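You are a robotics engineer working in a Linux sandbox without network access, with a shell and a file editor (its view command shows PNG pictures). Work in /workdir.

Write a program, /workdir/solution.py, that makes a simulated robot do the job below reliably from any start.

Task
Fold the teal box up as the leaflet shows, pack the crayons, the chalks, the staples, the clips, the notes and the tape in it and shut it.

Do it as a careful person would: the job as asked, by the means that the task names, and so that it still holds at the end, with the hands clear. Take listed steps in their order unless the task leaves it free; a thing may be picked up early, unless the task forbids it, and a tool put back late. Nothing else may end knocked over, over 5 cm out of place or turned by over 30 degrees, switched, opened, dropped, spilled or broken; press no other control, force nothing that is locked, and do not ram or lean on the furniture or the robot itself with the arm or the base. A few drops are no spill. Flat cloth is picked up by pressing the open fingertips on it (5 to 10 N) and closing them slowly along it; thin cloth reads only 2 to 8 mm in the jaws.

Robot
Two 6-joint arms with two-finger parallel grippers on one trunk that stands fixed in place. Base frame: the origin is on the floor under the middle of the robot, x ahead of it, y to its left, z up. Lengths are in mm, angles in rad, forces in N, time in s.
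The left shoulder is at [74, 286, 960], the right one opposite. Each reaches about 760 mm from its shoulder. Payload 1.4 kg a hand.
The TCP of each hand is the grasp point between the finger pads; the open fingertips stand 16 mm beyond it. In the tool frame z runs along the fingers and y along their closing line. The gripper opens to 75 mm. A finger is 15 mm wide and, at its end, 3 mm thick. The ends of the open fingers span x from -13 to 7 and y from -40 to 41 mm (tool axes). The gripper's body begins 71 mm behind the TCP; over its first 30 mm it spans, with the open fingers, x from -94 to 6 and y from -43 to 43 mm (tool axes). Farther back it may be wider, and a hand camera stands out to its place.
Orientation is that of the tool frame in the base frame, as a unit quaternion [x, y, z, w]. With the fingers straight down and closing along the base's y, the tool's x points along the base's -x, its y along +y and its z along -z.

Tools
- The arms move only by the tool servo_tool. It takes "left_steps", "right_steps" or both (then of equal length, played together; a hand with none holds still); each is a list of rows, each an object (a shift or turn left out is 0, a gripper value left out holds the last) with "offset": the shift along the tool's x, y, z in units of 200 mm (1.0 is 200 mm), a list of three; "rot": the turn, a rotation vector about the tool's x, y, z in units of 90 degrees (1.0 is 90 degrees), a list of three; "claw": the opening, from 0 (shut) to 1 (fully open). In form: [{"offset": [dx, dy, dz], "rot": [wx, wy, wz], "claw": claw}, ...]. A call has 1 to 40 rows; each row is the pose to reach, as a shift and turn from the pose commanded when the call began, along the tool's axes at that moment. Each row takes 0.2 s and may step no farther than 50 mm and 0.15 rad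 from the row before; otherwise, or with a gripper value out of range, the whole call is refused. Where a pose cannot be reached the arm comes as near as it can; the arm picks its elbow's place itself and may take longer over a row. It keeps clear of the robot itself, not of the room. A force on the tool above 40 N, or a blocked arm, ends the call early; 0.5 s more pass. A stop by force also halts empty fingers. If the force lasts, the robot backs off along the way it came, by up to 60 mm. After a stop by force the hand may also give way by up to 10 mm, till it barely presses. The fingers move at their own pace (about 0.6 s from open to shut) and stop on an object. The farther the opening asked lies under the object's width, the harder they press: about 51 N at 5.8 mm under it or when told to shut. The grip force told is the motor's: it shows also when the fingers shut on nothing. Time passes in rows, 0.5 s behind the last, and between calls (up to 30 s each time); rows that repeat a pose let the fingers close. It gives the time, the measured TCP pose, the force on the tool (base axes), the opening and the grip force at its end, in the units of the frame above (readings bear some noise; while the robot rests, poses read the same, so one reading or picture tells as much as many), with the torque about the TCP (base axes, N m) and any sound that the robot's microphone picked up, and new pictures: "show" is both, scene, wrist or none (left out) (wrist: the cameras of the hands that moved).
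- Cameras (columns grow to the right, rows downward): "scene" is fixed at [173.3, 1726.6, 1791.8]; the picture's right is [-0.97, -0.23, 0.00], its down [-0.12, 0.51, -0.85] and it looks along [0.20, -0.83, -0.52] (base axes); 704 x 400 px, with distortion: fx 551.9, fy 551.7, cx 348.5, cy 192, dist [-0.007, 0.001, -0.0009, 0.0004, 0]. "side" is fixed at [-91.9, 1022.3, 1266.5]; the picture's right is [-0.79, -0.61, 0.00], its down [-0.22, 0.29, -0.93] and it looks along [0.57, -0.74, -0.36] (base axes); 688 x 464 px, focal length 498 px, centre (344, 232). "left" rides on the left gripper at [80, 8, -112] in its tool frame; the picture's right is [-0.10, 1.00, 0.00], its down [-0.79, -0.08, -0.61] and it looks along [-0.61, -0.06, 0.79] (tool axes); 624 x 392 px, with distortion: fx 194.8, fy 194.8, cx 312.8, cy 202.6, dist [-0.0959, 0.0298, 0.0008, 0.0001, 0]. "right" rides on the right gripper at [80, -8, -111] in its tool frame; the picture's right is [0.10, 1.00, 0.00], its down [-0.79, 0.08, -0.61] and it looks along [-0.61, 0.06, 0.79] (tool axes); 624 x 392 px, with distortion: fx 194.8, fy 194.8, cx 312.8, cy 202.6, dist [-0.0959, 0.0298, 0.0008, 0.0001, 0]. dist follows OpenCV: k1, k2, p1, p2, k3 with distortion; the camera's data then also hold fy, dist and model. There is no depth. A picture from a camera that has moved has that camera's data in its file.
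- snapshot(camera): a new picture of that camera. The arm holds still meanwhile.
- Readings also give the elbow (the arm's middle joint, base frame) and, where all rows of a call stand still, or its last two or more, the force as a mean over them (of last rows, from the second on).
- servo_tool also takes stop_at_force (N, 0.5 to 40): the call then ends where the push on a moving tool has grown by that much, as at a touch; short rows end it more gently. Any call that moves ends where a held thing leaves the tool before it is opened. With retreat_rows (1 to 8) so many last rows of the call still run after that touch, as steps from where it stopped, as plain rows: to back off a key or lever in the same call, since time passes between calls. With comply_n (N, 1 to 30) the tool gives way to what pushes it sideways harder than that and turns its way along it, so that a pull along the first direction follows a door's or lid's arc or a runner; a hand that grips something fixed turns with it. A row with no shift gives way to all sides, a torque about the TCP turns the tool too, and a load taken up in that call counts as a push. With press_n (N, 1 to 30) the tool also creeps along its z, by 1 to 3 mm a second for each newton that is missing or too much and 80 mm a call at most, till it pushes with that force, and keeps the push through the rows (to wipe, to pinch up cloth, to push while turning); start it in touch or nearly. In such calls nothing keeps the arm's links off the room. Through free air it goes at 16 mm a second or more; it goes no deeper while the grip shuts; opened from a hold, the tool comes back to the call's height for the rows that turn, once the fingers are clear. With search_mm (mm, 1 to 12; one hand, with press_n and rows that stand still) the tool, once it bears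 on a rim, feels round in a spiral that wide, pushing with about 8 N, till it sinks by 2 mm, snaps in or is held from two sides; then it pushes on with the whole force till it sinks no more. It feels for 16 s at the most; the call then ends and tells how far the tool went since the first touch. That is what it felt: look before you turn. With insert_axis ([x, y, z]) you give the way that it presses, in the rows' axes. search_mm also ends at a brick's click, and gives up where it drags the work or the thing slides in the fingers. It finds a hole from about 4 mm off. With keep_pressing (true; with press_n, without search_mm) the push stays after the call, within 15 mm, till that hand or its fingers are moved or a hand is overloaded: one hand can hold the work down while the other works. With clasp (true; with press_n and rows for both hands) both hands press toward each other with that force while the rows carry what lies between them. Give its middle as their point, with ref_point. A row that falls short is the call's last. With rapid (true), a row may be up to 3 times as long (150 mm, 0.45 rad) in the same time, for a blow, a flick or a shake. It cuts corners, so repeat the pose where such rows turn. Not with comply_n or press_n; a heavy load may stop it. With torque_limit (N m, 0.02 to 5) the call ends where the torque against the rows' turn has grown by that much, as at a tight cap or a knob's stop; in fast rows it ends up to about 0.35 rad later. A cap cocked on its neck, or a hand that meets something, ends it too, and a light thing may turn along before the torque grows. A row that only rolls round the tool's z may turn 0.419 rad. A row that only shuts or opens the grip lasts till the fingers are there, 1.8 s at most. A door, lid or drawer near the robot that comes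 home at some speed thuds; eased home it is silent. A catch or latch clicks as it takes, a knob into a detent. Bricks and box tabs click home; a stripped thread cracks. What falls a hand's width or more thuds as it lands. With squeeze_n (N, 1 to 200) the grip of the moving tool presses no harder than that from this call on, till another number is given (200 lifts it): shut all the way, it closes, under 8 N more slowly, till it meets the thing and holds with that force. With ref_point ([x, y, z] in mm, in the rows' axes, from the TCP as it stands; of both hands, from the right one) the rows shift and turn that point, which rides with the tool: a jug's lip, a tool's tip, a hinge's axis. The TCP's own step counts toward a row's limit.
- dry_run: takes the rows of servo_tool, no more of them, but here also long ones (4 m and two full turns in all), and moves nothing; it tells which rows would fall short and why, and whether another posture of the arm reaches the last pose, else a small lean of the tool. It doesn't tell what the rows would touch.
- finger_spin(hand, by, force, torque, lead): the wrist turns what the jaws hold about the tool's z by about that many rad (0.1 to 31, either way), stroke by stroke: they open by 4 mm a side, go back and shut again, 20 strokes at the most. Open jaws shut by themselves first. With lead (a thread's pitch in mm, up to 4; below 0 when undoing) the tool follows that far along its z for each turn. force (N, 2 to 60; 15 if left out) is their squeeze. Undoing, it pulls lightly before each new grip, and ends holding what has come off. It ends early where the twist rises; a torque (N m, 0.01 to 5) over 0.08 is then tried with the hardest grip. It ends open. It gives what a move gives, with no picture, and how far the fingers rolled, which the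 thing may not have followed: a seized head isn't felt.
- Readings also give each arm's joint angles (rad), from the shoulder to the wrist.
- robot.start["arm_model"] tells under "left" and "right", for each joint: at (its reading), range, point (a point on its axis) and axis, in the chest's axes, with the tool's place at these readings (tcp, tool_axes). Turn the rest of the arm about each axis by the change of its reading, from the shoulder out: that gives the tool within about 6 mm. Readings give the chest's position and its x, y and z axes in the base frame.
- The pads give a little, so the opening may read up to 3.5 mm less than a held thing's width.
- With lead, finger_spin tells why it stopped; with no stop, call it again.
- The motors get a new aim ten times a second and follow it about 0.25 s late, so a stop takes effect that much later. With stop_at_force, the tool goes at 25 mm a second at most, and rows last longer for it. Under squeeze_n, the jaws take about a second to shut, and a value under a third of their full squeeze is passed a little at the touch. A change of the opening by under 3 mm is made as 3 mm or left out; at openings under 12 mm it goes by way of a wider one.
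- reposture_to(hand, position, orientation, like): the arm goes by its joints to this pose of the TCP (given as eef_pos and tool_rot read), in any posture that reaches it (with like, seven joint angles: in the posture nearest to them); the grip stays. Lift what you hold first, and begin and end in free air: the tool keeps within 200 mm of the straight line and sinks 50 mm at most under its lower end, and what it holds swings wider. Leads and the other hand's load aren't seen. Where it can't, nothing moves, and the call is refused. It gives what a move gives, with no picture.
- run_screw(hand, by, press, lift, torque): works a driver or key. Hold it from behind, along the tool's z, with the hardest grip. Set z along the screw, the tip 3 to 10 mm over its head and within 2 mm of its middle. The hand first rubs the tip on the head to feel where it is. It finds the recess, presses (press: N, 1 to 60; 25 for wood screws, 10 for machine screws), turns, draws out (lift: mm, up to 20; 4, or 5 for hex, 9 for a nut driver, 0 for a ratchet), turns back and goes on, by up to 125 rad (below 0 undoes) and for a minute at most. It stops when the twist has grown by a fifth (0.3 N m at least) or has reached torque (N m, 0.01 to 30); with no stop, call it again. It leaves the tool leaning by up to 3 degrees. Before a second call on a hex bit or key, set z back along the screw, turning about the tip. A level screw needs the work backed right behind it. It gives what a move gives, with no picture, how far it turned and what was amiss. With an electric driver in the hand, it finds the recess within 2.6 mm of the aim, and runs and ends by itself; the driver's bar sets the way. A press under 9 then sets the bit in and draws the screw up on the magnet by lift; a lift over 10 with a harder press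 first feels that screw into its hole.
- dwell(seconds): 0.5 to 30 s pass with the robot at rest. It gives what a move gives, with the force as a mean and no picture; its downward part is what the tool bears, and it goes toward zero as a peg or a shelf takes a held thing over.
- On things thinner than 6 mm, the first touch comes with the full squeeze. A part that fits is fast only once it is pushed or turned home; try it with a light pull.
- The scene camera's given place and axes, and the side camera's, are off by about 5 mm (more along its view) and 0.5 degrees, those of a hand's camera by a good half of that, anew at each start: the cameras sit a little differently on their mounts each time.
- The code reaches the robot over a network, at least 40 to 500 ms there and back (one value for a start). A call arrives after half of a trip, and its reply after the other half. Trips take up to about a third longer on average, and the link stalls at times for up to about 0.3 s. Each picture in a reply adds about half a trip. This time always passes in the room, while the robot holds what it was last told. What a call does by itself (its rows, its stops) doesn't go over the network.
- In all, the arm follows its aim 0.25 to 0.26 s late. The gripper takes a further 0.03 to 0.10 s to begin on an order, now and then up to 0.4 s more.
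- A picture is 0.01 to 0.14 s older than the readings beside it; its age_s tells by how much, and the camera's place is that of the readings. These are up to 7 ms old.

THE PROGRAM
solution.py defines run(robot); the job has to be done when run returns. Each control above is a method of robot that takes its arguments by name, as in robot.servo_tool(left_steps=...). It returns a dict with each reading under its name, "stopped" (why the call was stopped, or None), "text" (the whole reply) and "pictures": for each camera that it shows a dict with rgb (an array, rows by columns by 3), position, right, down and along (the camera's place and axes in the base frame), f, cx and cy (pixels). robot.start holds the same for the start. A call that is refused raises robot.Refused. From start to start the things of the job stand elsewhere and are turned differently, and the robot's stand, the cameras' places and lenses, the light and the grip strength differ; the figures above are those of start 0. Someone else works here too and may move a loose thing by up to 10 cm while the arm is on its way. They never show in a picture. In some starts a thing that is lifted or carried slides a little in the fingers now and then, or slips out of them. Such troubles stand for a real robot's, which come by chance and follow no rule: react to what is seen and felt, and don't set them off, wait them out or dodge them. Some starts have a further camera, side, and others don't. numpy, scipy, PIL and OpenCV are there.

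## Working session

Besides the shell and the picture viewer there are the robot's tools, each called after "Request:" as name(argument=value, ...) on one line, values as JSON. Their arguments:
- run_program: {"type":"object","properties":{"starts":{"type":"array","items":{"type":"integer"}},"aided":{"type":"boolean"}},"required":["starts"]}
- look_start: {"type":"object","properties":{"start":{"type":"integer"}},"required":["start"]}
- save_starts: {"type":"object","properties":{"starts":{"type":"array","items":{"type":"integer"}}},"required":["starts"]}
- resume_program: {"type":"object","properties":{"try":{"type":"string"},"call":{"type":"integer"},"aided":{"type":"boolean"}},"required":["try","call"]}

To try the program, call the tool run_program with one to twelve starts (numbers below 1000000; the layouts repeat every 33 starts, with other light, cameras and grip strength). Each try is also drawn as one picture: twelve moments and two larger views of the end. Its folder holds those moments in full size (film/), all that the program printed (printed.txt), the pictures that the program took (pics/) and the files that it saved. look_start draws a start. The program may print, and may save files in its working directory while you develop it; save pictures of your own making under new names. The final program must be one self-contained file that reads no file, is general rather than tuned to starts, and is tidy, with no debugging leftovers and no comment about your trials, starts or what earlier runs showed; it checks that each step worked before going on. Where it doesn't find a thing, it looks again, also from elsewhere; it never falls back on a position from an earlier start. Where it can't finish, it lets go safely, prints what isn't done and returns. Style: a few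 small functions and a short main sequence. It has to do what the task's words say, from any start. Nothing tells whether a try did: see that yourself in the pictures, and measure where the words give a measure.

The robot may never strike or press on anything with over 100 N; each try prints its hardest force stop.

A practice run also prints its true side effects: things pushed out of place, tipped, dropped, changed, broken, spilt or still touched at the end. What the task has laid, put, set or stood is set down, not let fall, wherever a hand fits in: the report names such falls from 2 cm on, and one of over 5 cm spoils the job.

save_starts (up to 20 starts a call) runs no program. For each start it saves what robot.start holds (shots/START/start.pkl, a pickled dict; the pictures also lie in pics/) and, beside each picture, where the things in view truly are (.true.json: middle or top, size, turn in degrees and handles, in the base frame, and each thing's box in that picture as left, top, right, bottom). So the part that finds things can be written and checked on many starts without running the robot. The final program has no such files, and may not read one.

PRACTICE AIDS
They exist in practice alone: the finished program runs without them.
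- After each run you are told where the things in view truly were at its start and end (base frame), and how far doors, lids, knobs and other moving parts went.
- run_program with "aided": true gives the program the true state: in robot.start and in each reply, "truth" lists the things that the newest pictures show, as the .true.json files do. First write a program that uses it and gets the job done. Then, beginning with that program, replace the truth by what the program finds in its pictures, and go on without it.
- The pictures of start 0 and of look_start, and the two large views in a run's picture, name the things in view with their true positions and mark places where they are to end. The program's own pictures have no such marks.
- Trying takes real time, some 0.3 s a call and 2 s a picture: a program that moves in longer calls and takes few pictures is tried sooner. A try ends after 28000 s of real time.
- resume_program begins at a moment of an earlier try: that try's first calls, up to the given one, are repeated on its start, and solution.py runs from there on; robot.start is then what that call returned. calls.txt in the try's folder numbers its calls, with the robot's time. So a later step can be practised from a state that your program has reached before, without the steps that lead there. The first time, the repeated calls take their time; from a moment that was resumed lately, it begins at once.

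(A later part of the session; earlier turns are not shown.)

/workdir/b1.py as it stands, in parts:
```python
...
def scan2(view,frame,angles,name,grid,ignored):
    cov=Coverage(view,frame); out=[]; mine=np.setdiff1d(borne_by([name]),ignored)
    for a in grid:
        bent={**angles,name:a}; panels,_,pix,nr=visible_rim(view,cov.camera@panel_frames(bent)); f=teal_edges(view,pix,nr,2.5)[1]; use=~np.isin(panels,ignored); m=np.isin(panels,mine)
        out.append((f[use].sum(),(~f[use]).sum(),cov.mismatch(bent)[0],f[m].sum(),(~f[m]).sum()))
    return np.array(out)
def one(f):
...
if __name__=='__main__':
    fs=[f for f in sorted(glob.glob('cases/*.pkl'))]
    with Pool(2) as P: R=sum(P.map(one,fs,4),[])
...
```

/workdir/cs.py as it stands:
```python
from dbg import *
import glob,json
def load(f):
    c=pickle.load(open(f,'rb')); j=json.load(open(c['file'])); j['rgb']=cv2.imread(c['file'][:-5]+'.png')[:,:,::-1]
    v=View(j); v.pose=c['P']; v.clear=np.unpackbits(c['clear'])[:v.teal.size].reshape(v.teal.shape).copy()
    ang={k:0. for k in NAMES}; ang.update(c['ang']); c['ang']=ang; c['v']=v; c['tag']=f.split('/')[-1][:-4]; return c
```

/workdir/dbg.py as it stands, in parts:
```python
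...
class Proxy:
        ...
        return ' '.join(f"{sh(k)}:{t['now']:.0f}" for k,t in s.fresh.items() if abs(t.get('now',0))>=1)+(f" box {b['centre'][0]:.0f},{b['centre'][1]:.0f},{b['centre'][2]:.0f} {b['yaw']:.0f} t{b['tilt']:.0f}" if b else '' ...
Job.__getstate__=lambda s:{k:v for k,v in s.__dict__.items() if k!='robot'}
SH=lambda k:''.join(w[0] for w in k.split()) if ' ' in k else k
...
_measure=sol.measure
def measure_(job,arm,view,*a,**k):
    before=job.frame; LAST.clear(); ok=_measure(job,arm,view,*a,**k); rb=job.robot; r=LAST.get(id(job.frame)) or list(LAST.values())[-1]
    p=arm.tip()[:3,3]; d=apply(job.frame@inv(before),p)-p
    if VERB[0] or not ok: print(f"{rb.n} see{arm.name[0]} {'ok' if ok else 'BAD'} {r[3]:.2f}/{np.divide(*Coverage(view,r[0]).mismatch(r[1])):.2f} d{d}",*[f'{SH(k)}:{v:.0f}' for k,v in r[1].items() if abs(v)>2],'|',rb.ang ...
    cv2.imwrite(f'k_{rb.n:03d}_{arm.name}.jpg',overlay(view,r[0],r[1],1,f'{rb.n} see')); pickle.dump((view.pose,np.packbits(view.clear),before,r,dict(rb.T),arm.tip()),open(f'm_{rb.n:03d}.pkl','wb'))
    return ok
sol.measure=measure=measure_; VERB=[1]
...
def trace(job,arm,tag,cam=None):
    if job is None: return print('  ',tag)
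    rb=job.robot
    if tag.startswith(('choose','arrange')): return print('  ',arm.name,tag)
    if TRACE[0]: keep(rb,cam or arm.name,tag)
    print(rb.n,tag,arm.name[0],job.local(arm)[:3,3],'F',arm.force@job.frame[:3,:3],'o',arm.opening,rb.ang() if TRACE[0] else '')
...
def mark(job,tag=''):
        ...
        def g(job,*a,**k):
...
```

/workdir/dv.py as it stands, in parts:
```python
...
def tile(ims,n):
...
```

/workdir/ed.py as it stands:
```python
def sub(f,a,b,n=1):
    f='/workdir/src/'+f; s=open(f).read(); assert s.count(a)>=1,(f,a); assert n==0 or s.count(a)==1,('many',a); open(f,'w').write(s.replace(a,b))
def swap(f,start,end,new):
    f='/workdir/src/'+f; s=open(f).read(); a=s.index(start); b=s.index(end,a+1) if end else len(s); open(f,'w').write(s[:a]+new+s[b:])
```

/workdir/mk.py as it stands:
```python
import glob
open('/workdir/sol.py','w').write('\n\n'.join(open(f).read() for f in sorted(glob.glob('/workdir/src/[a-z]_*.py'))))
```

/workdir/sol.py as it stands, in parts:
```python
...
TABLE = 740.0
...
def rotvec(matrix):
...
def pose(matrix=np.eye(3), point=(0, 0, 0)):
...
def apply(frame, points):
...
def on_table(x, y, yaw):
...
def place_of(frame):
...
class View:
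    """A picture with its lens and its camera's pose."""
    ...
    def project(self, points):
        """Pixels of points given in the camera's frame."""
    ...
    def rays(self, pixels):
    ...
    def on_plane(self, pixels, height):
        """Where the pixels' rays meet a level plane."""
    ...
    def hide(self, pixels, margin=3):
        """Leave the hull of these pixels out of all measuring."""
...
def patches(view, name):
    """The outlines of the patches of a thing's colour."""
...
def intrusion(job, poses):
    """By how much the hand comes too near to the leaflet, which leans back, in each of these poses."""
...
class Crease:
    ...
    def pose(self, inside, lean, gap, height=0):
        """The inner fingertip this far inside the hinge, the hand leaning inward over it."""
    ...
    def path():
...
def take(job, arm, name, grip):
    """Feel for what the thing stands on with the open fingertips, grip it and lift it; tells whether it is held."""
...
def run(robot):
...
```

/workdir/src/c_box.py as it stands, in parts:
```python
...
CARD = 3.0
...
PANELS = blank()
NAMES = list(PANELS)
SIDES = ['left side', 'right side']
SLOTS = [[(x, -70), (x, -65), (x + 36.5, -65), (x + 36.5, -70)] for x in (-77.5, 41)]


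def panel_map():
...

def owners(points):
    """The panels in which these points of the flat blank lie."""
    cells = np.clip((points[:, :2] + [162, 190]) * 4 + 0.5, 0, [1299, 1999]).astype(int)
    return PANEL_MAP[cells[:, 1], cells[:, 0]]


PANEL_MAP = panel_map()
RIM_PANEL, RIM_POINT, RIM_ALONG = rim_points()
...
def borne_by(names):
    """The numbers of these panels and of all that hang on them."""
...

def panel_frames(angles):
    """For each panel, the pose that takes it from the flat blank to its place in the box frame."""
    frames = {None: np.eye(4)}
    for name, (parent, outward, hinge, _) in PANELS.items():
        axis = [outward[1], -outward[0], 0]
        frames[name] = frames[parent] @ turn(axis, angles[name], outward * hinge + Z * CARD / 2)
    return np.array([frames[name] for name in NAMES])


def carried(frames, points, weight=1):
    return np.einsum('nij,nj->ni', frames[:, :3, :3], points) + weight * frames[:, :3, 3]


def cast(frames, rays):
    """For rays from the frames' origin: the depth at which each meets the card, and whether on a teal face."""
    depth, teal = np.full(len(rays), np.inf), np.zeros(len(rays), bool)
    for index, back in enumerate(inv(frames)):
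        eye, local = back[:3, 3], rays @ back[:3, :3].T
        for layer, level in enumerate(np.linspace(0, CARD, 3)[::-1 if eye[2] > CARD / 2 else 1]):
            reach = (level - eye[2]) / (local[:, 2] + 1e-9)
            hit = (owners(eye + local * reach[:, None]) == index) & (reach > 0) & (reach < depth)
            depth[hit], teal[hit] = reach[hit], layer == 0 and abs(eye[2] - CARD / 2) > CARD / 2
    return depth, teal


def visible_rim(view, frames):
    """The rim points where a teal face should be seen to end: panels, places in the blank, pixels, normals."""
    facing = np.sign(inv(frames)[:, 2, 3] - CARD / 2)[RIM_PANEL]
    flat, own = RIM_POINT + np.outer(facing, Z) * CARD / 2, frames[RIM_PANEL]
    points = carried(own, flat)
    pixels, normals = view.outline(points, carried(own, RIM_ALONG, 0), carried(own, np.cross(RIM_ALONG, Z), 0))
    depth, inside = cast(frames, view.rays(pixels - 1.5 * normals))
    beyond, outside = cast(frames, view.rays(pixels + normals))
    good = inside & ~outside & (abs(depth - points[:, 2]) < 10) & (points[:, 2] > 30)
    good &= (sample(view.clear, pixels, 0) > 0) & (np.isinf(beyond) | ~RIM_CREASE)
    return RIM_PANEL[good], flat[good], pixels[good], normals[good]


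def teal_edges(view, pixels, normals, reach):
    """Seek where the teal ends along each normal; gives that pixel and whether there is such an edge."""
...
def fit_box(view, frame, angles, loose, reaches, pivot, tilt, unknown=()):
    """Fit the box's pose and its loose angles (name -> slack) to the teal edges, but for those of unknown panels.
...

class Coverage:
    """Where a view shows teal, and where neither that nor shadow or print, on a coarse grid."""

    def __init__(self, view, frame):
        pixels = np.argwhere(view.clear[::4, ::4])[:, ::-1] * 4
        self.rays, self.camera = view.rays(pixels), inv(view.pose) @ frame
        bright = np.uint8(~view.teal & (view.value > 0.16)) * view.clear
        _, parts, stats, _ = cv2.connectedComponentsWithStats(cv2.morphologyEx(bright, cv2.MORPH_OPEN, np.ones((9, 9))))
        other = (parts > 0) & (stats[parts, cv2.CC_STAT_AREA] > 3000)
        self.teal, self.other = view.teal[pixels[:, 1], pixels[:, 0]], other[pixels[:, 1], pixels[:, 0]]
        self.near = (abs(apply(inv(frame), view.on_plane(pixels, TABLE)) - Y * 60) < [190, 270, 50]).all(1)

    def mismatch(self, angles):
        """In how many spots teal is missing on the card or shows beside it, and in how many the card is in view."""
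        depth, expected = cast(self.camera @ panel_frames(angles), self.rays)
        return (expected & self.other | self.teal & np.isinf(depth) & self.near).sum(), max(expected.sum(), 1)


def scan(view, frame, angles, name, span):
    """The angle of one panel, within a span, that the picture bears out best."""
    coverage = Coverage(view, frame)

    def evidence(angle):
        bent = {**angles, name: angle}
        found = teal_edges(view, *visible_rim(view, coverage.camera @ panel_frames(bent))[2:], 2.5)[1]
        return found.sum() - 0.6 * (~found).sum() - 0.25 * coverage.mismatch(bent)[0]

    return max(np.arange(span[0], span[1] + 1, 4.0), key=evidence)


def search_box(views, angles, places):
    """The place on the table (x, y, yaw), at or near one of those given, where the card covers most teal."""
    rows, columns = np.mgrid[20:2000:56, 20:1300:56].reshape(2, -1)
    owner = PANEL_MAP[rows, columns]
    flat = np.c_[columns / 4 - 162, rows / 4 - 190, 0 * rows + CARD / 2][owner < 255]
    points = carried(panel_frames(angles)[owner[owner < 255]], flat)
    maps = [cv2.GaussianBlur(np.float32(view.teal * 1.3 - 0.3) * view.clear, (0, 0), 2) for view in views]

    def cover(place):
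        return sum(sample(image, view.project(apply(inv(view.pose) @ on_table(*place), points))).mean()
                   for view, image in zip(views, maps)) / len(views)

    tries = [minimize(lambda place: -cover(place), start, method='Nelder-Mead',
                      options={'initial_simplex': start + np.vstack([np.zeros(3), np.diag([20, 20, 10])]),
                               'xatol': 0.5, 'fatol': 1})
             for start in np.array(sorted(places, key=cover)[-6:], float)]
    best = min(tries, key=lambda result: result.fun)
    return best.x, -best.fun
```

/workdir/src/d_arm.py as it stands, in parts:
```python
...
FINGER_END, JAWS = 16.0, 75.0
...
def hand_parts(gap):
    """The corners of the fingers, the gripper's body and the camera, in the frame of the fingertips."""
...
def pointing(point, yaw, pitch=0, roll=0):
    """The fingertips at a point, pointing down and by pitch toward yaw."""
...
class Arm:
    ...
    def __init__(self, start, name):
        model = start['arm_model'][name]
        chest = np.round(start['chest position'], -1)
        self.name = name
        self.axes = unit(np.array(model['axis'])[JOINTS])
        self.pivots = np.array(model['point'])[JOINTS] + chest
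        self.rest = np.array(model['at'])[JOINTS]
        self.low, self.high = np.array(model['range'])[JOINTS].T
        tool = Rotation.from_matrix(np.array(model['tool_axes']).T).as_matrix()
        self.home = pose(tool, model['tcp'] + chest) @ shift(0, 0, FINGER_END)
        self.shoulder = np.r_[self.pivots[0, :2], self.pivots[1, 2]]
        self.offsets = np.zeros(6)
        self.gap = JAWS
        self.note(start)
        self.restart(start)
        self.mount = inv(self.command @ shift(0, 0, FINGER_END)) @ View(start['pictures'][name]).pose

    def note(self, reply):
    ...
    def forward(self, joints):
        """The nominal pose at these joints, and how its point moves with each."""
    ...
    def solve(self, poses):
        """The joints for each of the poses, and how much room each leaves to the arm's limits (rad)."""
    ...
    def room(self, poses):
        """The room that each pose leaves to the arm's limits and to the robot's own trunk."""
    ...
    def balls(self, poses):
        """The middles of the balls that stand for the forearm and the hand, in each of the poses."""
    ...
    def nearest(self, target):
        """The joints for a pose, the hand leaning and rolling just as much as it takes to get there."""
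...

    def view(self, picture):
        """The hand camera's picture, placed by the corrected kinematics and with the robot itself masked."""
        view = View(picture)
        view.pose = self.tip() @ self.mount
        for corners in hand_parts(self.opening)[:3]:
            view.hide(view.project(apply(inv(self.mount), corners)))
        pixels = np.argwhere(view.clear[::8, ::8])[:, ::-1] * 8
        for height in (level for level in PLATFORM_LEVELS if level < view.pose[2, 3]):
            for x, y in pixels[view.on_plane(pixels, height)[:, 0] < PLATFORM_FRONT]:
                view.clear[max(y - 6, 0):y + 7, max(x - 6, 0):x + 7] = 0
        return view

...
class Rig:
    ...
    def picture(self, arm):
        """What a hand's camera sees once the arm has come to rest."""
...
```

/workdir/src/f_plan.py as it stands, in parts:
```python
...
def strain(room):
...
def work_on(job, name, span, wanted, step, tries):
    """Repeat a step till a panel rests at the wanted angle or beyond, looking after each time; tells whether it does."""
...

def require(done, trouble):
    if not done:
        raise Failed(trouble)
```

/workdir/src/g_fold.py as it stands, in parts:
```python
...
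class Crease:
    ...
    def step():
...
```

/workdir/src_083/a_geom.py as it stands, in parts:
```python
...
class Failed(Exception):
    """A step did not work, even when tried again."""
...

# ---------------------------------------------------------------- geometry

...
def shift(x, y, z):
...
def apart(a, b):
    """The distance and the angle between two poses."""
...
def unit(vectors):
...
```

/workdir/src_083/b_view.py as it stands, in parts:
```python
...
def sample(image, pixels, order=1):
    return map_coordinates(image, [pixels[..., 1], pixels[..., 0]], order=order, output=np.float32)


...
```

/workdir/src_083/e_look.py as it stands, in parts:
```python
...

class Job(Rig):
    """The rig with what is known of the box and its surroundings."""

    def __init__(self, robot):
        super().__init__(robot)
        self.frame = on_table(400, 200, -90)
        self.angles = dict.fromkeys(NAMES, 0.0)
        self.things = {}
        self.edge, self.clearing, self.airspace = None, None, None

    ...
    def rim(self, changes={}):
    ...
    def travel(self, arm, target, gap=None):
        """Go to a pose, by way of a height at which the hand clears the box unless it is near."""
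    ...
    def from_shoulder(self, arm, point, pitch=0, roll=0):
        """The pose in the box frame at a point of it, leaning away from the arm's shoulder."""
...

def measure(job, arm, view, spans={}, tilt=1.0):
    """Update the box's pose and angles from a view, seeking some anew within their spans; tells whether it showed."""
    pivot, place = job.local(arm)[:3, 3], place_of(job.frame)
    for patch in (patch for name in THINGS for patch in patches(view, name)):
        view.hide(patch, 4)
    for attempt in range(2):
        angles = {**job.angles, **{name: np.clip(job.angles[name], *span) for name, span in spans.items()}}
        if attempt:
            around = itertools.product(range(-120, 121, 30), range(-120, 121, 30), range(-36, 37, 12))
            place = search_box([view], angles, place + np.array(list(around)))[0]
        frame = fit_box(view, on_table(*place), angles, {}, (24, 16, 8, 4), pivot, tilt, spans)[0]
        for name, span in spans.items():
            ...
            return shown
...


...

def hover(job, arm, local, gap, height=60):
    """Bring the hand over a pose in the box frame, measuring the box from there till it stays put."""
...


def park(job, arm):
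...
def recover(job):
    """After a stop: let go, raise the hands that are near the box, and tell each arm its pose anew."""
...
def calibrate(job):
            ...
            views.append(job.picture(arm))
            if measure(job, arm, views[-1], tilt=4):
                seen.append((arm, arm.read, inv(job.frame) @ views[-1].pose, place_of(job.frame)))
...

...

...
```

```bash
cd /workdir; kill -- -$(cat /tmp/bash_jobs.1000/209e3df184ba/pid); cp -r src src_085; python3 - <<'E'
from ed import *
swap('c_box.py','def owners(points):','PANEL_MAP = ','''def owners(points):
    """The panels in which these points of the flat blank lie."""
    column, row = np.clip(points[..., 0] * 4 + 648.5, 0, 1299), np.clip(points[..., 1] * 4 + 760.5, 0, 1999)
    return PANEL_MAP.take(np.int32(row) * 1300 + np.int32(column))


''')
swap('c_box.py','def cast(frames, rays):','def visible_rim','''def cast(frames, rays, panels=range(len(NAMES))):
    """For rays from the frames' origin: the depth at which each meets these panels, and whether on a teal face."""
    back = np.float32(inv(frames[panels]))
    eyes, local = back[:, None, :3, 3:], (back[:, :3, :3] @ np.float32(rays.T))[:, None]
    height = eyes[:, :, 2] - CARD / 2
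    reach = (np.sign(height) * np.float32([[1], [0], [-1]]) * CARD / 2 - height) / (local[:, :, 2] + 1e-9)
    spots = np.moveaxis(eyes[:, :, :2] + local[:, :, :2] * reach[:, :, None], 2, -1)
    reach[(owners(spots) != np.reshape(panels, (-1, 1, 1))) | (reach <= 0)] = np.inf
    faces = np.where(abs(height[:, 0]) > CARD / 2, reach[:, 0], np.inf).min(0, initial=np.inf)
    depth = reach.min((0, 1), initial=np.inf)
    return depth, np.isfinite(faces) & (faces == depth)


''')
swap('c_box.py','class Coverage:','def scan(','''class Coverage:
    """Where a view shows teal, and where neither that nor shadow or print, on a coarse grid."""

    def __init__(self, view, frame, angles, moving=()):
        pixels = np.argwhere(view.clear[::4, ::4])[:, ::-1] * 4
        bright = np.uint8(~view.teal & (view.value > 0.16)) * view.clear
        _, parts, stats, _ = cv2.connectedComponentsWithStats(cv2.morphologyEx(bright, cv2.MORPH_OPEN, np.ones((9, 9))))
        other = (parts > 0) & (stats[parts, cv2.CC_STAT_AREA] > 3000)
        self.teal, self.other = view.teal[pixels[:, 1], pixels[:, 0]], other[pixels[:, 1], pixels[:, 0]]
        self.teal &= (abs(apply(inv(frame), view.on_plane(pixels, TABLE)) - Y * 60) < [190, 270, 50]).all(1)
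        self.rays, self.camera, self.moving = view.rays(pixels), inv(view.pose) @ frame, borne_by(moving)
        self.still = cast(self.camera @ panel_frames(angles), self.rays, np.setdiff1d(range(len(NAMES)), self.moving))

    def mismatch(self, angles):
        """In how many spots teal is missing on the card or shows beside it, and in how many the card is in view."""
        depth, expected = cast(self.camera @ panel_frames(angles), self.rays, self.moving)
        depth, expected = np.minimum(depth, self.still[0]), expected | self.still[1]
        return (expected & self.other | self.teal & np.isinf(depth)).sum(), max(expected.sum(), 1)


''')
E
python3 mk.py; sed -i 's/cov=Coverage(view,frame)/cov=Coverage(view,frame,angles,[name])/' b1.py; cat > /tmp/p.py <<'E'
import sys; sys.path.insert(0,'/workdir')
from b1 import *
import cProfile,pstats
cProfile.run("r=[one(f) for f in ('cases/085_start0_263.pkl','cases/085_start9_182.pkl')]",'/tmp/prof'); pstats.Stats('/tmp/prof').sort_stats('cumtime').print_stats(22)
E
export OMP_NUM_THREADS=1 OPENBLAS_NUM_THREADS=1; python3 /tmp/p.py | cut -c1-140 | tail -28
```

```text
   Ordered by: cumulative time
   List reduced from 267 to 22 due to restriction <22>

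   ncalls  tottime  percall  cumtime  percall filename:lineno(function)
        1    0.000    0.000    6.782    6.782 {built-in method builtins.exec}
        1    0.004    0.004    6.782    6.782 <string>:1(<module>)
        2    0.002    0.001    6.777    3.389 /workdir/b1.py:9(one)
        4    0.022    0.006    4.023    1.006 /workdir/b1.py:3(scan2)
        6    0.003    0.001    2.448    0.408 /workdir/sol.py:308(fit_box)
      170    0.096    0.001    2.343    0.014 /workdir/sol.py:285(visible_rim)
      486    0.977    0.002    2.164    0.004 /workdir/sol.py:272(cast)
      888    0.374    0.000    1.866    0.002 /workdir/sol.py:259(panel_frames)
      572    0.049    0.000    1.713    0.003 /workdir/sol.py:330(misses)
       26    0.023    0.001    1.673    0.064 /workdir/sol.py:170(settle)
      598    0.027    0.000    1.472    0.002 /workdir/sol.py:317(frames_of)
    13326    0.333    0.000    1.454    0.000 /workdir/sol.py:50(turn)
      142    0.015    0.000    0.931    0.007 /workdir/sol.py:351(mismatch)
      486    0.379    0.001    0.928    0.002 /workdir/sol.py:240(owners)
    13930    0.044    0.000    0.892    0.000 /workdir/sol.py:32(rot)
    13930    0.835    0.000    0.835    0.000 {Rodrigues}
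      168    0.004    0.000    0.737    0.004 /workdir/sol.py:298(teal_edges)
      168    0.180    0.001    0.733    0.004 /workdir/sol.py:156(find_edges)
     1010    0.013    0.000    0.557    0.001 /workdir/sol.py:152(sample)
     1010    0.444    0.000    0.444    0.000 {built-in method scipy.ndimage._nd_image.geometric_transform}
      488    0.442    0.001    0.442    0.001 {method 'take' of 'numpy.ndarray' objects}
```

```bash
cd /workdir; python3 - <<'E'
from ed import *
swap('c_box.py','def panel_frames(angles):','def carried(','''def panel_frames(angles):
    """For each panel, the pose that takes it from the flat blank to its place in the box frame."""
    frames = np.tile(np.eye(4), (len(NAMES), 1, 1))
    frames[:, :3, :3] = Rotation.from_rotvec(HINGE_AXES * np.radians([[angles[name]] for name in NAMES])).as_matrix()
    frames[:, :3, 3] = HINGES - carried(frames, HINGES, 0)
    for index, name in enumerate(NAMES[1:], 1):
        frames[index] = frames[NAMES.index(PANELS[name][0])] @ frames[index]
    return frames


''')
sub('c_box.py',"SIDES = ['left side', 'right side']\n","""SIDES = ['left side', 'right side']
HINGES = np.array([outward * distance + Z * CARD / 2 for _, outward, distance, _ in PANELS.values()])
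HINGE_AXES = np.array([np.cross(outward, Z) for _, outward, _, _ in PANELS.values()])
""")
sub('b_view.py',"""    return map_coordinates(image, [pixels[..., 1], pixels[..., 0]], order=order, output=np.float32)
""","""    return map_coordinates(image, [pixels[..., 1], pixels[..., 0]], order=order, output=np.float32)
""")
E
python3 mk.py; export OMP_NUM_THREADS=1 OPENBLAS_NUM_THREADS=1; python3 /tmp/p.py | cut -c1-140 | tail -25 | head -14; sed -i "s#fs=\[f for f in sorted(glob.glob('cases/\*.pkl'))\]#fs=[f for i,f in enumerate(sorted(glob.glob('cases/*.pkl'))) if '085_start9' not in f or int(f[-7:-4])<245]#" b1.py; time timeout 570 python3 b1.py
```

```text
   ncalls  tottime  percall  cumtime  percall filename:lineno(function)
        1    0.000    0.000    4.364    4.364 {built-in method builtins.exec}
        1    0.005    0.005    4.364    4.364 <string>:1(<module>)
        2    0.002    0.001    4.359    2.179 /workdir/b1.py:9(one)
        4    0.019    0.005    3.053    0.763 /workdir/b1.py:3(scan2)
      170    0.080    0.000    1.997    0.012 /workdir/sol.py:288(visible_rim)
      486    0.830    0.002    1.872    0.004 /workdir/sol.py:275(cast)
        6    0.003    0.000    1.034    0.172 /workdir/sol.py:311(fit_box)
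      486    0.335    0.001    0.814    0.002 /workdir/sol.py:242(owners)
      168    0.003    0.000    0.614    0.004 /workdir/sol.py:301(teal_edges)
      168    0.149    0.001    0.610    0.004 /workdir/sol.py:156(find_edges)
      142    0.012    0.000    0.593    0.004 /workdir/sol.py:354(mismatch)
       26    0.015    0.001    0.490    0.019 /workdir/sol.py:170(settle)
      572    0.026    0.000    0.487    0.001 /workdir/sol.py:333(misses)
586 0.7093234143566353
real	5m45.768s
user	10m52.126s
sys	0m13.332s
```

```bash
cd /workdir; cat > b1a.py <<'E'
import pickle,numpy as np
R=pickle.load(open('b1.pkl','rb')); rows=[]
for tag,k,true,grid,E,dp,t in R:
    sc=E[:,0]-.6*E[:,1]-.25*E[:,2]; b=sc.argmax(); riv=sc[abs(grid-grid[b])>10].max()
    rows.append((tag,k,true,grid[b],sc[b]-riv,E[b,3],E[b,4],dp,E[b,0]/(E[b,0]+E[b,1]+1e-9)))
wrong=[r for r in rows if abs(r[2]-r[3])>7]
for r in sorted(wrong,key=lambda r:-r[4])[:25]: print(r[0],r[1],f'true {r[2]:.0f} got {r[3]:.0f} margin {r[4]:.0f} found {r[5]} miss {r[6]} dp {r[7]:.1f} share {r[8]:.2f}')
print(len(rows),len(wrong))
for m in (5,8,10,15,20):
  for sh in (0,.6,.75):
    acc=[r for r in rows if r[4]>m and r[5]>=5 and r[5]>=sh*(r[5]+r[6])]; print(m,sh,len(acc),sum(abs(r[2]-r[3])>7 for r in acc),end=' | ')
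  print()
for key in ('side','ear','wall','wing','tuck'):
    print(key,np.percentile([r[4] for r in rows if key in r[1] and abs(r[2]-r[3])<=7],[10,25,50,75,90]).round())
E
python3 b1a.py
```

```text
085_start8_186 right side true 80 got 104 margin 64 found 30 miss 20 dp 19.4 share 0.71
084_start1_142 right side true 97 got 24 margin 29 found 29 miss 1 dp 0.6 share 0.90
084_start1_103 right side true 97 got 20 margin 28 found 28 miss 2 dp 0.5 share 0.90
085_start1_120 right side true 94 got 24 margin 27 found 29 miss 1 dp 0.4 share 0.91
084_start1_129 right side true 97 got 20 margin 27 found 28 miss 2 dp 0.4 share 0.90
084_start1_168 right side true 97 got 20 margin 27 found 28 miss 2 dp 0.5 share 0.90
085_start0_266 right side true 92 got 8 margin 27 found 29 miss 1 dp 1.4 share 0.97
084_start1_116 right side true 97 got 24 margin 26 found 29 miss 1 dp 0.5 share 0.89
085_start1_073 right side true 46 got 108 margin 25 found 13 miss 14 dp 31.1 share 0.49
084_start1_155 right side true 97 got 20 margin 25 found 28 miss 2 dp 0.3 share 0.89
083_start15_764 back wall true 87 got 96 margin 24 found 32 miss 3 dp 5.5 share 0.96
085_start1_134 right side true 94 got 24 margin 23 found 27 miss 1 dp 0.4 share 0.87
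084_start0_236 right side true 88 got 0 margin 23 found 28 miss 2 dp 1.0 share 0.98
084_start2_121 left side true 97 got 16 margin 21 found 18 miss 1 dp 0.8 share 0.83
085_start8_150 left side true 92 got 16 margin 21 found 21 miss 1 dp 1.2 share 0.98
084_start0_253 right side true 88 got 0 margin 21 found 27 miss 3 dp 0.9 share 0.98
085_start4_072 right side true 63 got 108 margin 20 found 56 miss 32 dp 22.5 share 0.66
084_start2_118 left side true 97 got 8 margin 19 found 8 miss 0 dp 0.5 share 0.88
081_start15_732 left wing true 87 got 100 margin 19 found 27 miss 0 dp 0.1 share 0.90
085_start0_139 left side true 93 got 24 margin 19 found 18 miss 1 dp 0.7 share 0.85
080_start15_732 left wing true 87 got 100 margin 19 found 27 miss 0 dp 0.2 share 0.90
085_start1_146 right side true 94 got 0 margin 18 found 8 miss 1 dp 0.4 share 0.97
085_start0_125 left side true 93 got 24 margin 18 found 17 miss 1 dp 0.3 share 0.92
085_start8_159 left side true 92 got 24 margin 18 found 10 miss 0 dp 1.0 share 0.78
084_start0_242 right side true 88 got 8 margin 18 found 20 miss 1 dp 1.1 share 0.98
586 165
5 0 384 65 | 5 0.6 378 62 | 5 0.75 363 57 | 
8 0 330 51 | 8 0.6 326 49 | 8 0.75 315 45 | 
10 0 296 45 | 10 0.6 292 43 | 10 0.75 284 39 | 
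15 0 231 34 | 15 0.6 229 32 | 15 0.75 225 29 | 
20 0 171 16 | 20 0.6 170 15 | 20 0.75 169 14 | 
side [ 3.  9. 25. 54. 80.]
ear [ 3.  6. 12. 22. 29.]
wall [ 9. 10. 21. 41. 62.]
wing [ 2.  3. 10. 24. 29.]
tuck [ 1.  6.  9. 32. 40.]
```

```bash
cd /workdir; python3 - <<'E'
import pickle,numpy as np
R=pickle.load(open('b1.pkl','rb'))
for tag,k,true,grid,E,dp,t in R:
    if tag in('084_start1_142','085_start0_266','085_start8_150','081_start15_732') and ('side' in k or 'wing' in k):
        sc=E[:,0]-.6*E[:,1]-.25*E[:,2]; b=sc.argmax(); i=abs(grid-true).argmin()
        print(tag,k,true,'best',grid[b],E[b],'true',grid[i],E[i],E[i-1],E[i+1])
E
python3 mis.py 2>/dev/null; cat > sh.py <<'E'
from cs import *
ims=[]
for t in sys.argv[1:]:
    c=load(f'cases/{t}.pkl'); v=c['v']; g=fit_box(v,on_table(*place_of(c['before'])),c['ang'],{},(24,16,8,4,2),(inv(c['before'])@c['tip'])[:3,3],1)
    im=np.ascontiguousarray(np.clip(v.rgb*1.7*(.7+.3*v.clear[...,None]),0,255).astype(np.uint8)[:,:,::-1])
    panels,flat,pix,nr=visible_rim(v,inv(v.pose)@g[0]@panel_frames(c['ang'])); good=teal_edges(v,pix,nr,2.5)[1]
    for p,k in zip(pix,good): cv2.circle(im,tuple(map(int,p.round())),1,(0,255,0) if k else (0,0,255),-1)
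    ims.append(im)
ims+=[ims[0]*0]*(len(ims)%2); cv2.imwrite('v/a.png',np.vstack([np.hstack(ims[i:i+2]) for i in range(0,len(ims),2)]))
E
python3 sh.py 084_start1_142 085_start0_266 085_start8_150 081_start15_732
```

```text
081_start15_732 left wing 86.9 best 100.0 [176  20  22  27   0] true 88.0 [144  20  27   2   0] [162  25  30  20   5] [144  20  22   2   0]
084_start1_142 right side 97.4 best 24.0 [179  20  51  29   1] true 96.0 [153  19  80  28   0] [146  28 111  19   9] [152  19  62  28   0]
085_start0_266 right side 91.8 best 8.0 [139   4 248  29   1] true 92.0 [113   1 258  28   0] [114   1 266  28   0] [112   1 265  28   0]
085_start8_150 left side 92.4 best 16.0 [111   2  46  21   1] true 92.0 [94  0 67 24  0] [96  0 89 25  0] [90  3 66 21  3]
```

View /workdir/v/a.png

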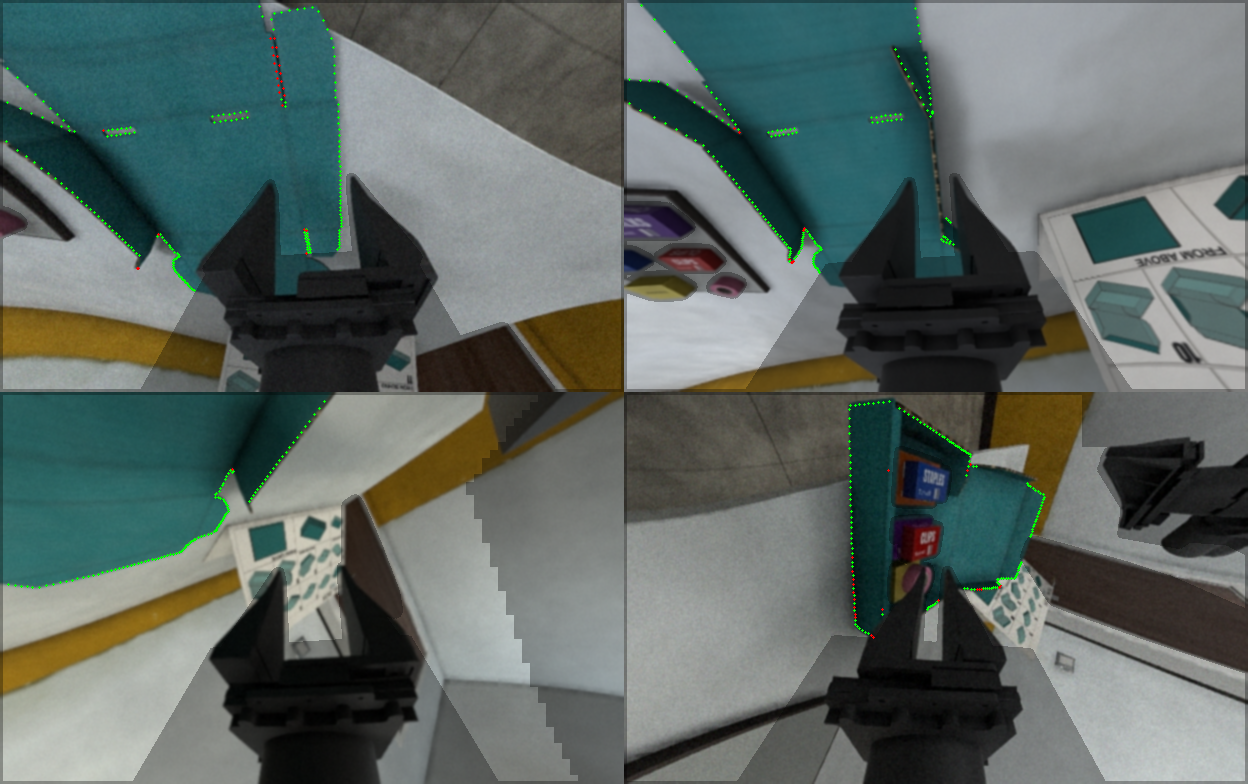

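```bash
cd /workdir; grep -n "spans\|overview\|look(\|measure(\|work_on" src/*.py | grep -v "^src/e_look" | cut -c1-170; python3 - <<'E'
from cs import *
c=load('cases/085_start9_191.pkl'); print(c['v'].pose[:3,3],c['tip'][:3,3])
s=pickle.load(open('shots/0/start.pkl','rb')); print(s.keys()); print(s['arm_model']['left']['range'])
E
```

```text
src/f_plan.py:163:    look(job, arm)
src/f_plan.py:187:def work_on(job, name, span, wanted, step, tries):
src/f_plan.py:198:        look(job, arm, {name: span, **dict.fromkeys(ears, (-60, 8))})
src/g_fold.py:113:    return work_on(job, name, (0, 108), wanted, step, tries)
src/h_tray.py:56:    require(work_on(job, name, (-60, 104), 66, step, 5), f'the {name} would not fold')
src/h_tray.py:86:    require(work_on(job, wall, (0, 60), 22, step, 4), f'the {wall} would not rise')
src/h_tray.py:163:                overview(job, job.left, {name: (0, 100) for name in FLAP})
src/j_lid.py:107:        if measure(job, arm, job.picture(arm), {'lid': (30, 92)}) and job.angles['lid'] > 80:
src/j_lid.py:110:    overview(job, arm, {'back wall': (20, 92), 'lid': (0, 80)})
[422.3 432.1 987.9] [474.2 361.4 867. ]
dict_keys(['stopped', 'text', 'time_s', 'left_eef_pos', 'left_tool_rot', 'left_wrist_force', 'left_torque', 'left_opening', 'left_gripper_force', 'left_joint angles', 'left_elbow', 'right_eef_pos', 'right_tool_rot', 'right_wrist_force', 'right_torque', 'right_opening', 'right_gripper_force', 'right_joint angles', 'right_elbow', 'chest position', 'chest axes', 'pictures', 'arm_model'])
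[[-2.58309, 3.01942], [-1.53589, 2.05949], [0.0, 0.0], [0.03491, 3.05433], [-1.53589, 1.53589], [0.03491, 3.10669], [-2.05949, 2.05949]]
```

```bash
cd /workdir; python3 - <<'E'
from ed import *
swap('c_box.py','def scan(','def search_box','''def evidence(view, frame, angles, guesses):
    """How well a picture bears out each of these guesses at some of the angles."""
    coverage, scores = Coverage(view, frame, angles, guesses[0]), []
    for guess in guesses:
        found = teal_edges(view, *visible_rim(view, coverage.camera @ panel_frames({**angles, **guess}))[2:], 2.5)[1]
        scores.append(found.sum() - 0.6 * (~found).sum() - 0.25 * coverage.mismatch({**angles, **guess})[0])
    return np.array(scores)


''')
swap('e_look.py','def measure(','def hover(','''def measure(job, arm, view, guesses=({},), scores=0, tilt=1.0):
    """Fit the box to a view, which adds to the scores of the guesses at its angles; gives them if it shows well."""
    pivot, place, unsure = job.local(arm)[:3, 3], place_of(job.frame), list(guesses[0])
    loose = {name: 4 if name in unsure else 2 for name in NAMES if name in unsure or 4 < abs(job.angles[name]) != 90}
    for patch in (patch for name in THINGS for patch in patches(view, name)):
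        view.hide(patch, 4)
    for attempt in range(2):
        if attempt:
            around = itertools.product(range(-120, 121, 30), range(-120, 121, 30), range(-36, 37, 12))
            place = search_box([view], job.angles, place + np.array(list(around)))[0]
        frame = fit_box(view, on_table(*place), job.angles, {}, (24, 16, 8), pivot, tilt, unsure)[0]
        frame, angles, _, _ = fit_box(view, frame, job.angles, loose, (8, 4), pivot, tilt, unsure)
        total = scores + (evidence(view, frame, angles, guesses) if unsure else np.zeros(1))
        angles.update(guesses[total.argmax()])
        frame, angles, spread, share = fit_box(view, on_table(*place_of(frame)), angles, loose, (8, 6, 4, 2), pivot, tilt)
        wrong, seen = Coverage(view, frame, angles).mismatch(angles)
        if share - 4 * wrong / seen > 0.55 and spread[3:6].max() < 4:
            job.frame, job.angles = frame, angles
            return total
    panels, _, pixels, normals = visible_rim(view, inv(view.pose) @ frame @ panel_frames(angles))
    job.misfit += np.bincount(panels, 1.0 - 2 * teal_edges(view, pixels, normals, 2)[1], len(NAMES))


def viewpoint(job, arm, guesses, visited):
    """A new pose of the hand from which much of the box shows, and the rim of the panel in question tells its angle."""
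    name = next(iter(guesses[0]), 'floor')
    middle = job.rim()[np.isin(RIM_PANEL, NAMES.index(name))].mean(0) * [0.8, 0.8, 0]
    height = max(job.rim(guess)[:, 2].max() for guess in (guesses[0], guesses[len(guesses) // 2], guesses[-1])) + 60
    poses = job.frame @ np.array([job.from_shoulder(arm, middle + [x, y, max(height, 140 + 12 * len(visited))], pitch, roll)
                                  for x in (-90, 0, 90) for y in (-90, 0, 90) for pitch, roll in GLANCES])
    bent = panel_frames({**job.angles, name: job.angles[name] + 8 * (name != 'floor')})

    def worth(hand):
        camera, eye = inv(hand @ arm.mount) @ job.frame, apply(inv(job.frame) @ hand, arm.mount[:3, 3])
        panels, flat, pixels, normals = visible_rim(arm.lens, camera @ panel_frames(job.angles))
        shifts = abs(((arm.lens.project(carried((camera @ bent)[panels], flat)) - pixels) * normals).sum(1))
        likeness = max([(unit(eye - middle) @ unit(before - middle)) for before in visited], default=0)
        return (np.sqrt(np.minimum(shifts[panels == NAMES.index(name)] / 4, 1).sum()) + 0.3 * np.sqrt(len(panels))
                - apart(arm.goal, hand)[1] / 100 - 60 * max(likeness - 0.88, 0)), eye

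    hardship = strain(arm.room(poses)) + 3 * intrusion(job, poses)
    best = max(poses[hardship <= hardship.min() + 6], key=lambda hand: worth(hand)[0])
    visited.append(worth(best)[1])
    return best


def examine(job, arm, guesses=({},), patient=True):
    """Look from one place after another till the box shows, and two pictures or more agree on a guess at its angles."""
    scores, shown, visited = np.zeros(len(guesses)), 0, []
    firsts = np.array([next(iter(guess.values()), 0) for guess in guesses])
    job.angles.update(guesses[len(guesses) // 2])
    job.misfit = np.zeros(len(NAMES))
    for attempt in range(6):
        job.travel(arm, viewpoint(job, arm, guesses, visited))
        total = measure(job, arm, job.picture(arm), guesses, scores)
        if total is not None:
            scores, shown = total, shown + 1
            rivals = scores[abs(firsts - firsts[scores.argmax()]) > 10]
            trace(job, None, f'evidence {firsts[scores.argmax()]:.0f} by {scores.max() - rivals.max(initial=-999):.0f}')
            if not len(rivals) or shown > 1 and scores.max() - rivals.max() > 20:
                return
        elif attempt == 2 and patient and not shown:
            name = NAMES[job.misfit[1:].argmax() + 1]
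            examine(job, arm, outcomes(job, name, -48 * ('ear' in name), 108), False)
            if name in guesses[0]:
                return
    require(shown, 'the box was lost from sight')


def outcomes(job, name, low, high):
    """Guesses at a panel's angle.  A side that was pressed far over has pushed its unfolded ears outward."""
    ears = [ear for ear in NAMES if PANELS[ear][0] == name and name in SIDES and job.angles[ear] < 8]
    return [{name: angle, **dict.fromkeys(ears, splay)} for angle in np.arange(low, high + 1, 4.0)
            for splay in ((0, -12, -24, -36, -48) if ears and angle > 74 else (0,))]


def look(job, arm):
    """Measure the box from where the hand is, or else from above; tells by how much it was off there."""
    here, before = arm.goal[:3, 3], job.frame
    if measure(job, arm, job.picture(arm)) is None:
        examine(job, arm)
    return norm(apply(job.frame @ inv(before), here) - here)


''')
sub('e_look.py','''class Job(Rig):''','''GLANCES = [(5, 0), (25, 0), (10, 60), (10, -60)]             # the hand's pitch and roll when it looks at the box


class Job(Rig):''')
sub('e_look.py',"        self.things = {}\n","        self.things, self.misfit = {}, np.zeros(len(NAMES))\n")
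sub('e_look.py',"if measure(job, arm, views[-1], tilt=4):","if measure(job, arm, views[-1], tilt=4) is not None:")
sub('d_arm.py',"""        self.mount = inv(self.command @ shift(0, 0, FINGER_END)) @ View(start['pictures'][name]).pose
""","""        self.lens = View(start['pictures'][name])
        self.mount = inv(self.command @ shift(0, 0, FINGER_END)) @ self.lens.pose
        self.hide_hand(self.lens)
""")
sub('d_arm.py',"""    def view(self, picture):""","""    def hide_hand(self, view):
        for corners in hand_parts(self.opening)[:3]:
            view.hide(view.project(apply(inv(self.mount), corners)))

    def view(self, picture):""")
sub('d_arm.py',"""        for corners in hand_parts(self.opening)[:3]:
            view.hide(view.project(apply(inv(self.mount), corners)))
        pixels =""","""        self.hide_hand(view)
        pixels =""")
swap('f_plan.py','def work_on(',None,'''def work_on(job, name, wanted, step, tries, gain=60):
    """Repeat a step till a panel rests at the wanted angle or beyond, looking after each time; tells whether it does."""
    for _ in range(tries):
        if job.angles[name] >= wanted:
            break
        try:
            step()
        except Stopped:
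            recover(job)
        arm = min(job.arms, key=lambda arm: norm(job.local(arm)[:3, 3]))
        park(job, job.other(arm))
        before = job.angles[name]
        examine(job, arm, outcomes(job, name, max(before - 12, -60 * ('ear' in name)), min(before + gain, 108)))
        mark(job)
    return job.angles[name] >= wanted
''')
sub('a_geom.py','''# ---------------------------------------------------------------- geometry''','''def require(done, trouble):
    if not done:
        raise Failed(trouble)


# ---------------------------------------------------------------- geometry''')
sub('g_fold.py',"work_on(job, name, (0, 108), wanted, step, tries)","work_on(job, name, wanted, step, tries)")
sub('h_tray.py',"work_on(job, name, (-60, 104), 66, step, 5)","work_on(job, name, 66, step, 5, 160)")
sub('h_tray.py',"work_on(job, wall, (0, 60), 22, step, 4)","work_on(job, wall, 22, step, 4)")
s=open('dbg.py').read()
s=s.replace("np.divide(*Coverage(view,r[0]).mismatch(r[1]))","np.divide(*Coverage(view,r[0],r[1]).mismatch(r[1]))").replace("ok=_measure(job,arm,view,*a,**k);","res=_measure(job,arm,view,*a,**k); ok=res is not None;").replace("""open(f'm_{rb.n:03d}.pkl','wb'))
    return ok""","""open(f'm_{rb.n:03d}.pkl','wb'))
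    return res""").replace("    if job is None: return print('  ',tag)","    if job is None or arm is None: return print('  ',tag)")
s=s.replace("Job.__getstate__=","View.__getstate__=lambda s:{k:v for k,v in s.__dict__.items() if k in('pose','focal','centre','dist','clear')}\nJob.__getstate__=")
open('dbg.py','w').write(s)
E
python3 mk.py; cat > b2.py <<'E'
"""multi-view check of examine's logic on recorded sequences"""
from cs import *
import dbg
class J:
    pass
def seq(run,ns,name,prev,gain=60,joint=None):
    cs=[load(f'cases/{run}_{n:03d}.pkl') for n in ns]; j=J(); j.frame=cs[0]['before']; j.angles=dict(cs[-1]['ang']); true=dict(j.angles); j.misfit=np.zeros(15)
    j.angles[name]=prev
    if 'side' in name:
        for e in NAMES:
            if PANELS[e][0]==name and j.angles[e]<8: j.angles[e]=0
    G=joint or outcomes(j,name,max(prev-12,-60*('ear' in name)),min(prev+gain,108)); j.angles.update(G[len(G)//2]); sc=np.zeros(len(G)); f=np.array([g[name] for g in G]); out=[]
    for c in cs:
        j.local=lambda a:inv(j.frame)@c['tip']; t0=time.time()
        t=dbg._measure(j,None,c['v'],G,sc)
        if t is None: out.append('BAD'); continue
        sc=t; out.append(' '.join(f'{j.angles[k]:.0f}' for k in G[0])+f' by {sc.max()-sc[abs(f-f[sc.argmax()])>10].max():.0f} ({time.time()-t0:.1f}s)')
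    print(run,name,[true[k] for k in G[0]],out,flush=True)
seq('085_start9',[182,185,188,191,194,197],'right side',22)
seq('085_start9',[185,188,191,194,197],'right side',22,100)
seq('085_start9',[123,126,129],'left side',60)
seq('085_start8',[202,205,208,211,214,217,220],'right side',80)
seq('085_start8',[150,153],'left side',60)
seq('085_start1',[158,161],'left side',60)
seq('085_start1',[176,179,182,185,188,191],'left side',60)
seq('085_start1',[73,76],'right side',0)
seq('085_start0',[260,263],'left front ear',5,160)
seq('085_start0',[240,243],'left front ear',-36,160)
seq('085_start0',[217,220,223],'right side',83)
seq('085_start0',[356,359,362,365,368],'front wall',30,joint=[{'front wall':w,'wall top':t,'inner wall':t/4} for w in range(20,80,5) for t in range(0,80,8)])
E
export OMP_NUM_THREADS=1 OPENBLAS_NUM_THREADS=1; python3 b2.py
```

```text
085_start9 right side [65.0, 0.2, 0.9] ['66 -1 1 by 98 (1.2s)', '65 -1 1 by 192 (1.0s)', '66 -0 1 by 195 (1.1s)', '65 -0 0 by 268 (1.2s)', '66 -1 -1 by 269 (1.3s)', '65 -1 0 by 277 (1.2s)']
085_start9 right side [65.0, 0.2, 0.9] ['65 -1 1 by 90 (1.7s)', '66 -0 1 by 93 (1.5s)', '65 -0 0 by 167 (1.4s)', '66 -1 -1 by 168 (1.4s)', '65 -1 0 by 176 (1.2s)']
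085_start9 left side [83.4, -33.6, -33.6] ['BAD', '85 -33 -34 by 19 (1.1s)', '85 -36 -34 by 118 (1.0s)']
085_start8 right side [92.5, -33.8, -33.9] ['94 -34 -36 by 70 (1.3s)', '94 -34 -36 by 123 (1.3s)', '93 -36 -35 by 177 (1.3s)', '92 -36 -33 by 196 (1.5s)', '94 -34 -36 by 248 (1.2s)', '93 -36 -36 by 285 (1.2s)', '93 -36 -36 by 299 (1.1s)']
085_start8 left side [92.4, -33.9, -34.0] ['92 -48 -48 by 57 (1.4s)', 'BAD']
085_start1 left side [81.8, -8.4, -8.6] ['82 -12 -11 by 38 (1.0s)', '80 -12 -12 by 125 (1.1s)']
085_start1 left side [81.7, -8.4, -8.6] ['84 -10 -11 by 18 (1.1s)', '83 -9 -13 by 107 (1.2s)', '82 -9 -12 by 143 (1.2s)', '83 -11 -11 by 216 (1.3s)', '83 -12 -11 by 266 (1.2s)', '80 -12 -12 by 181 (0.9s)']
085_start1 right side [46.5, 0.1, 0.5] ['-0 -1 1 by 4 (1.5s)', '48 0 -0 by 71 (0.7s)']
085_start0 left front ear [23.1] ['5 by 0 (0.9s)', '99 by 3 (1.1s)']
085_start0 left front ear [4.7] ['101 by 1 (1.6s)', '102 by 5 (1.5s)']
085_start0 right side [91.9, -32.9, -33.0] ['93 -33 -36 by 72 (1.7s)', '94 -33 -36 by 124 (1.9s)', '93 -36 -36 by 170 (1.8s)']
085_start0 front wall [51.5, 34.5, 7.7] ['BAD', '37 69 17 by 11 (5.6s)', '52 30 11 by 86 (2.9s)', '52 32 9 by 98 (3.2s)', '54 32 8 by 98 (3.6s)']
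```

```bash
cd /workdir; cat > solution.py <<'E'
import sys; sys.path.insert(0,'/workdir')
from dbg import *
def run(robot):
    job=Job(robot); rng=np.random.default_rng(int(abs(robot.start['left_eef_pos'][0])*10)); out=[]
    for arm in job.arms: job.travel(arm,pointing(arm.shoulder+[300,60*np.sign(arm.shoulder[1]),-40],0))
    k=0
    while k<330:
        arm=job.arms[k%2]; s=np.sign(arm.shoulder[1])
        p=np.array([rng.uniform(190,430),s*rng.uniform(-200,420),rng.uniform(660,860)])
        T=pointing(p,rng.uniform(-180,180),rng.uniform(0,60),rng.uniform(-180,180))
        q,room=arm.solve(T[None])
        if room[0]<0.05 or arm.balls(T)[:,0].min()>260: continue
        q0=arm.nearest(arm.goal); rows=[]
        for part in (.34,.67,1):
            m=inv(arm.command)@arm.forward(q0+(q[0]-q0)*part)[0]@shift(0,0,-16)
            if part<1: m=inv(arm.command)@shift(60,0,60)@arm.command@m
            rows.append({'offset':list(m[:3,3]/200),'rot':list(rotvec(m[:3,:3])/(np.pi/2))})
        try: r=robot.dry_run(**{arm.name+'_steps':rows})
        except robot.Refused as e: print('ref',e); k+=1; continue
        out.append((arm.name,T,q[0],r['text'])); k+=1
        if k<6: print(r['text'][:600])
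    pickle.dump((out,job.arms),open('dry.pkl','wb'))
E

```

```text
(no output)
```

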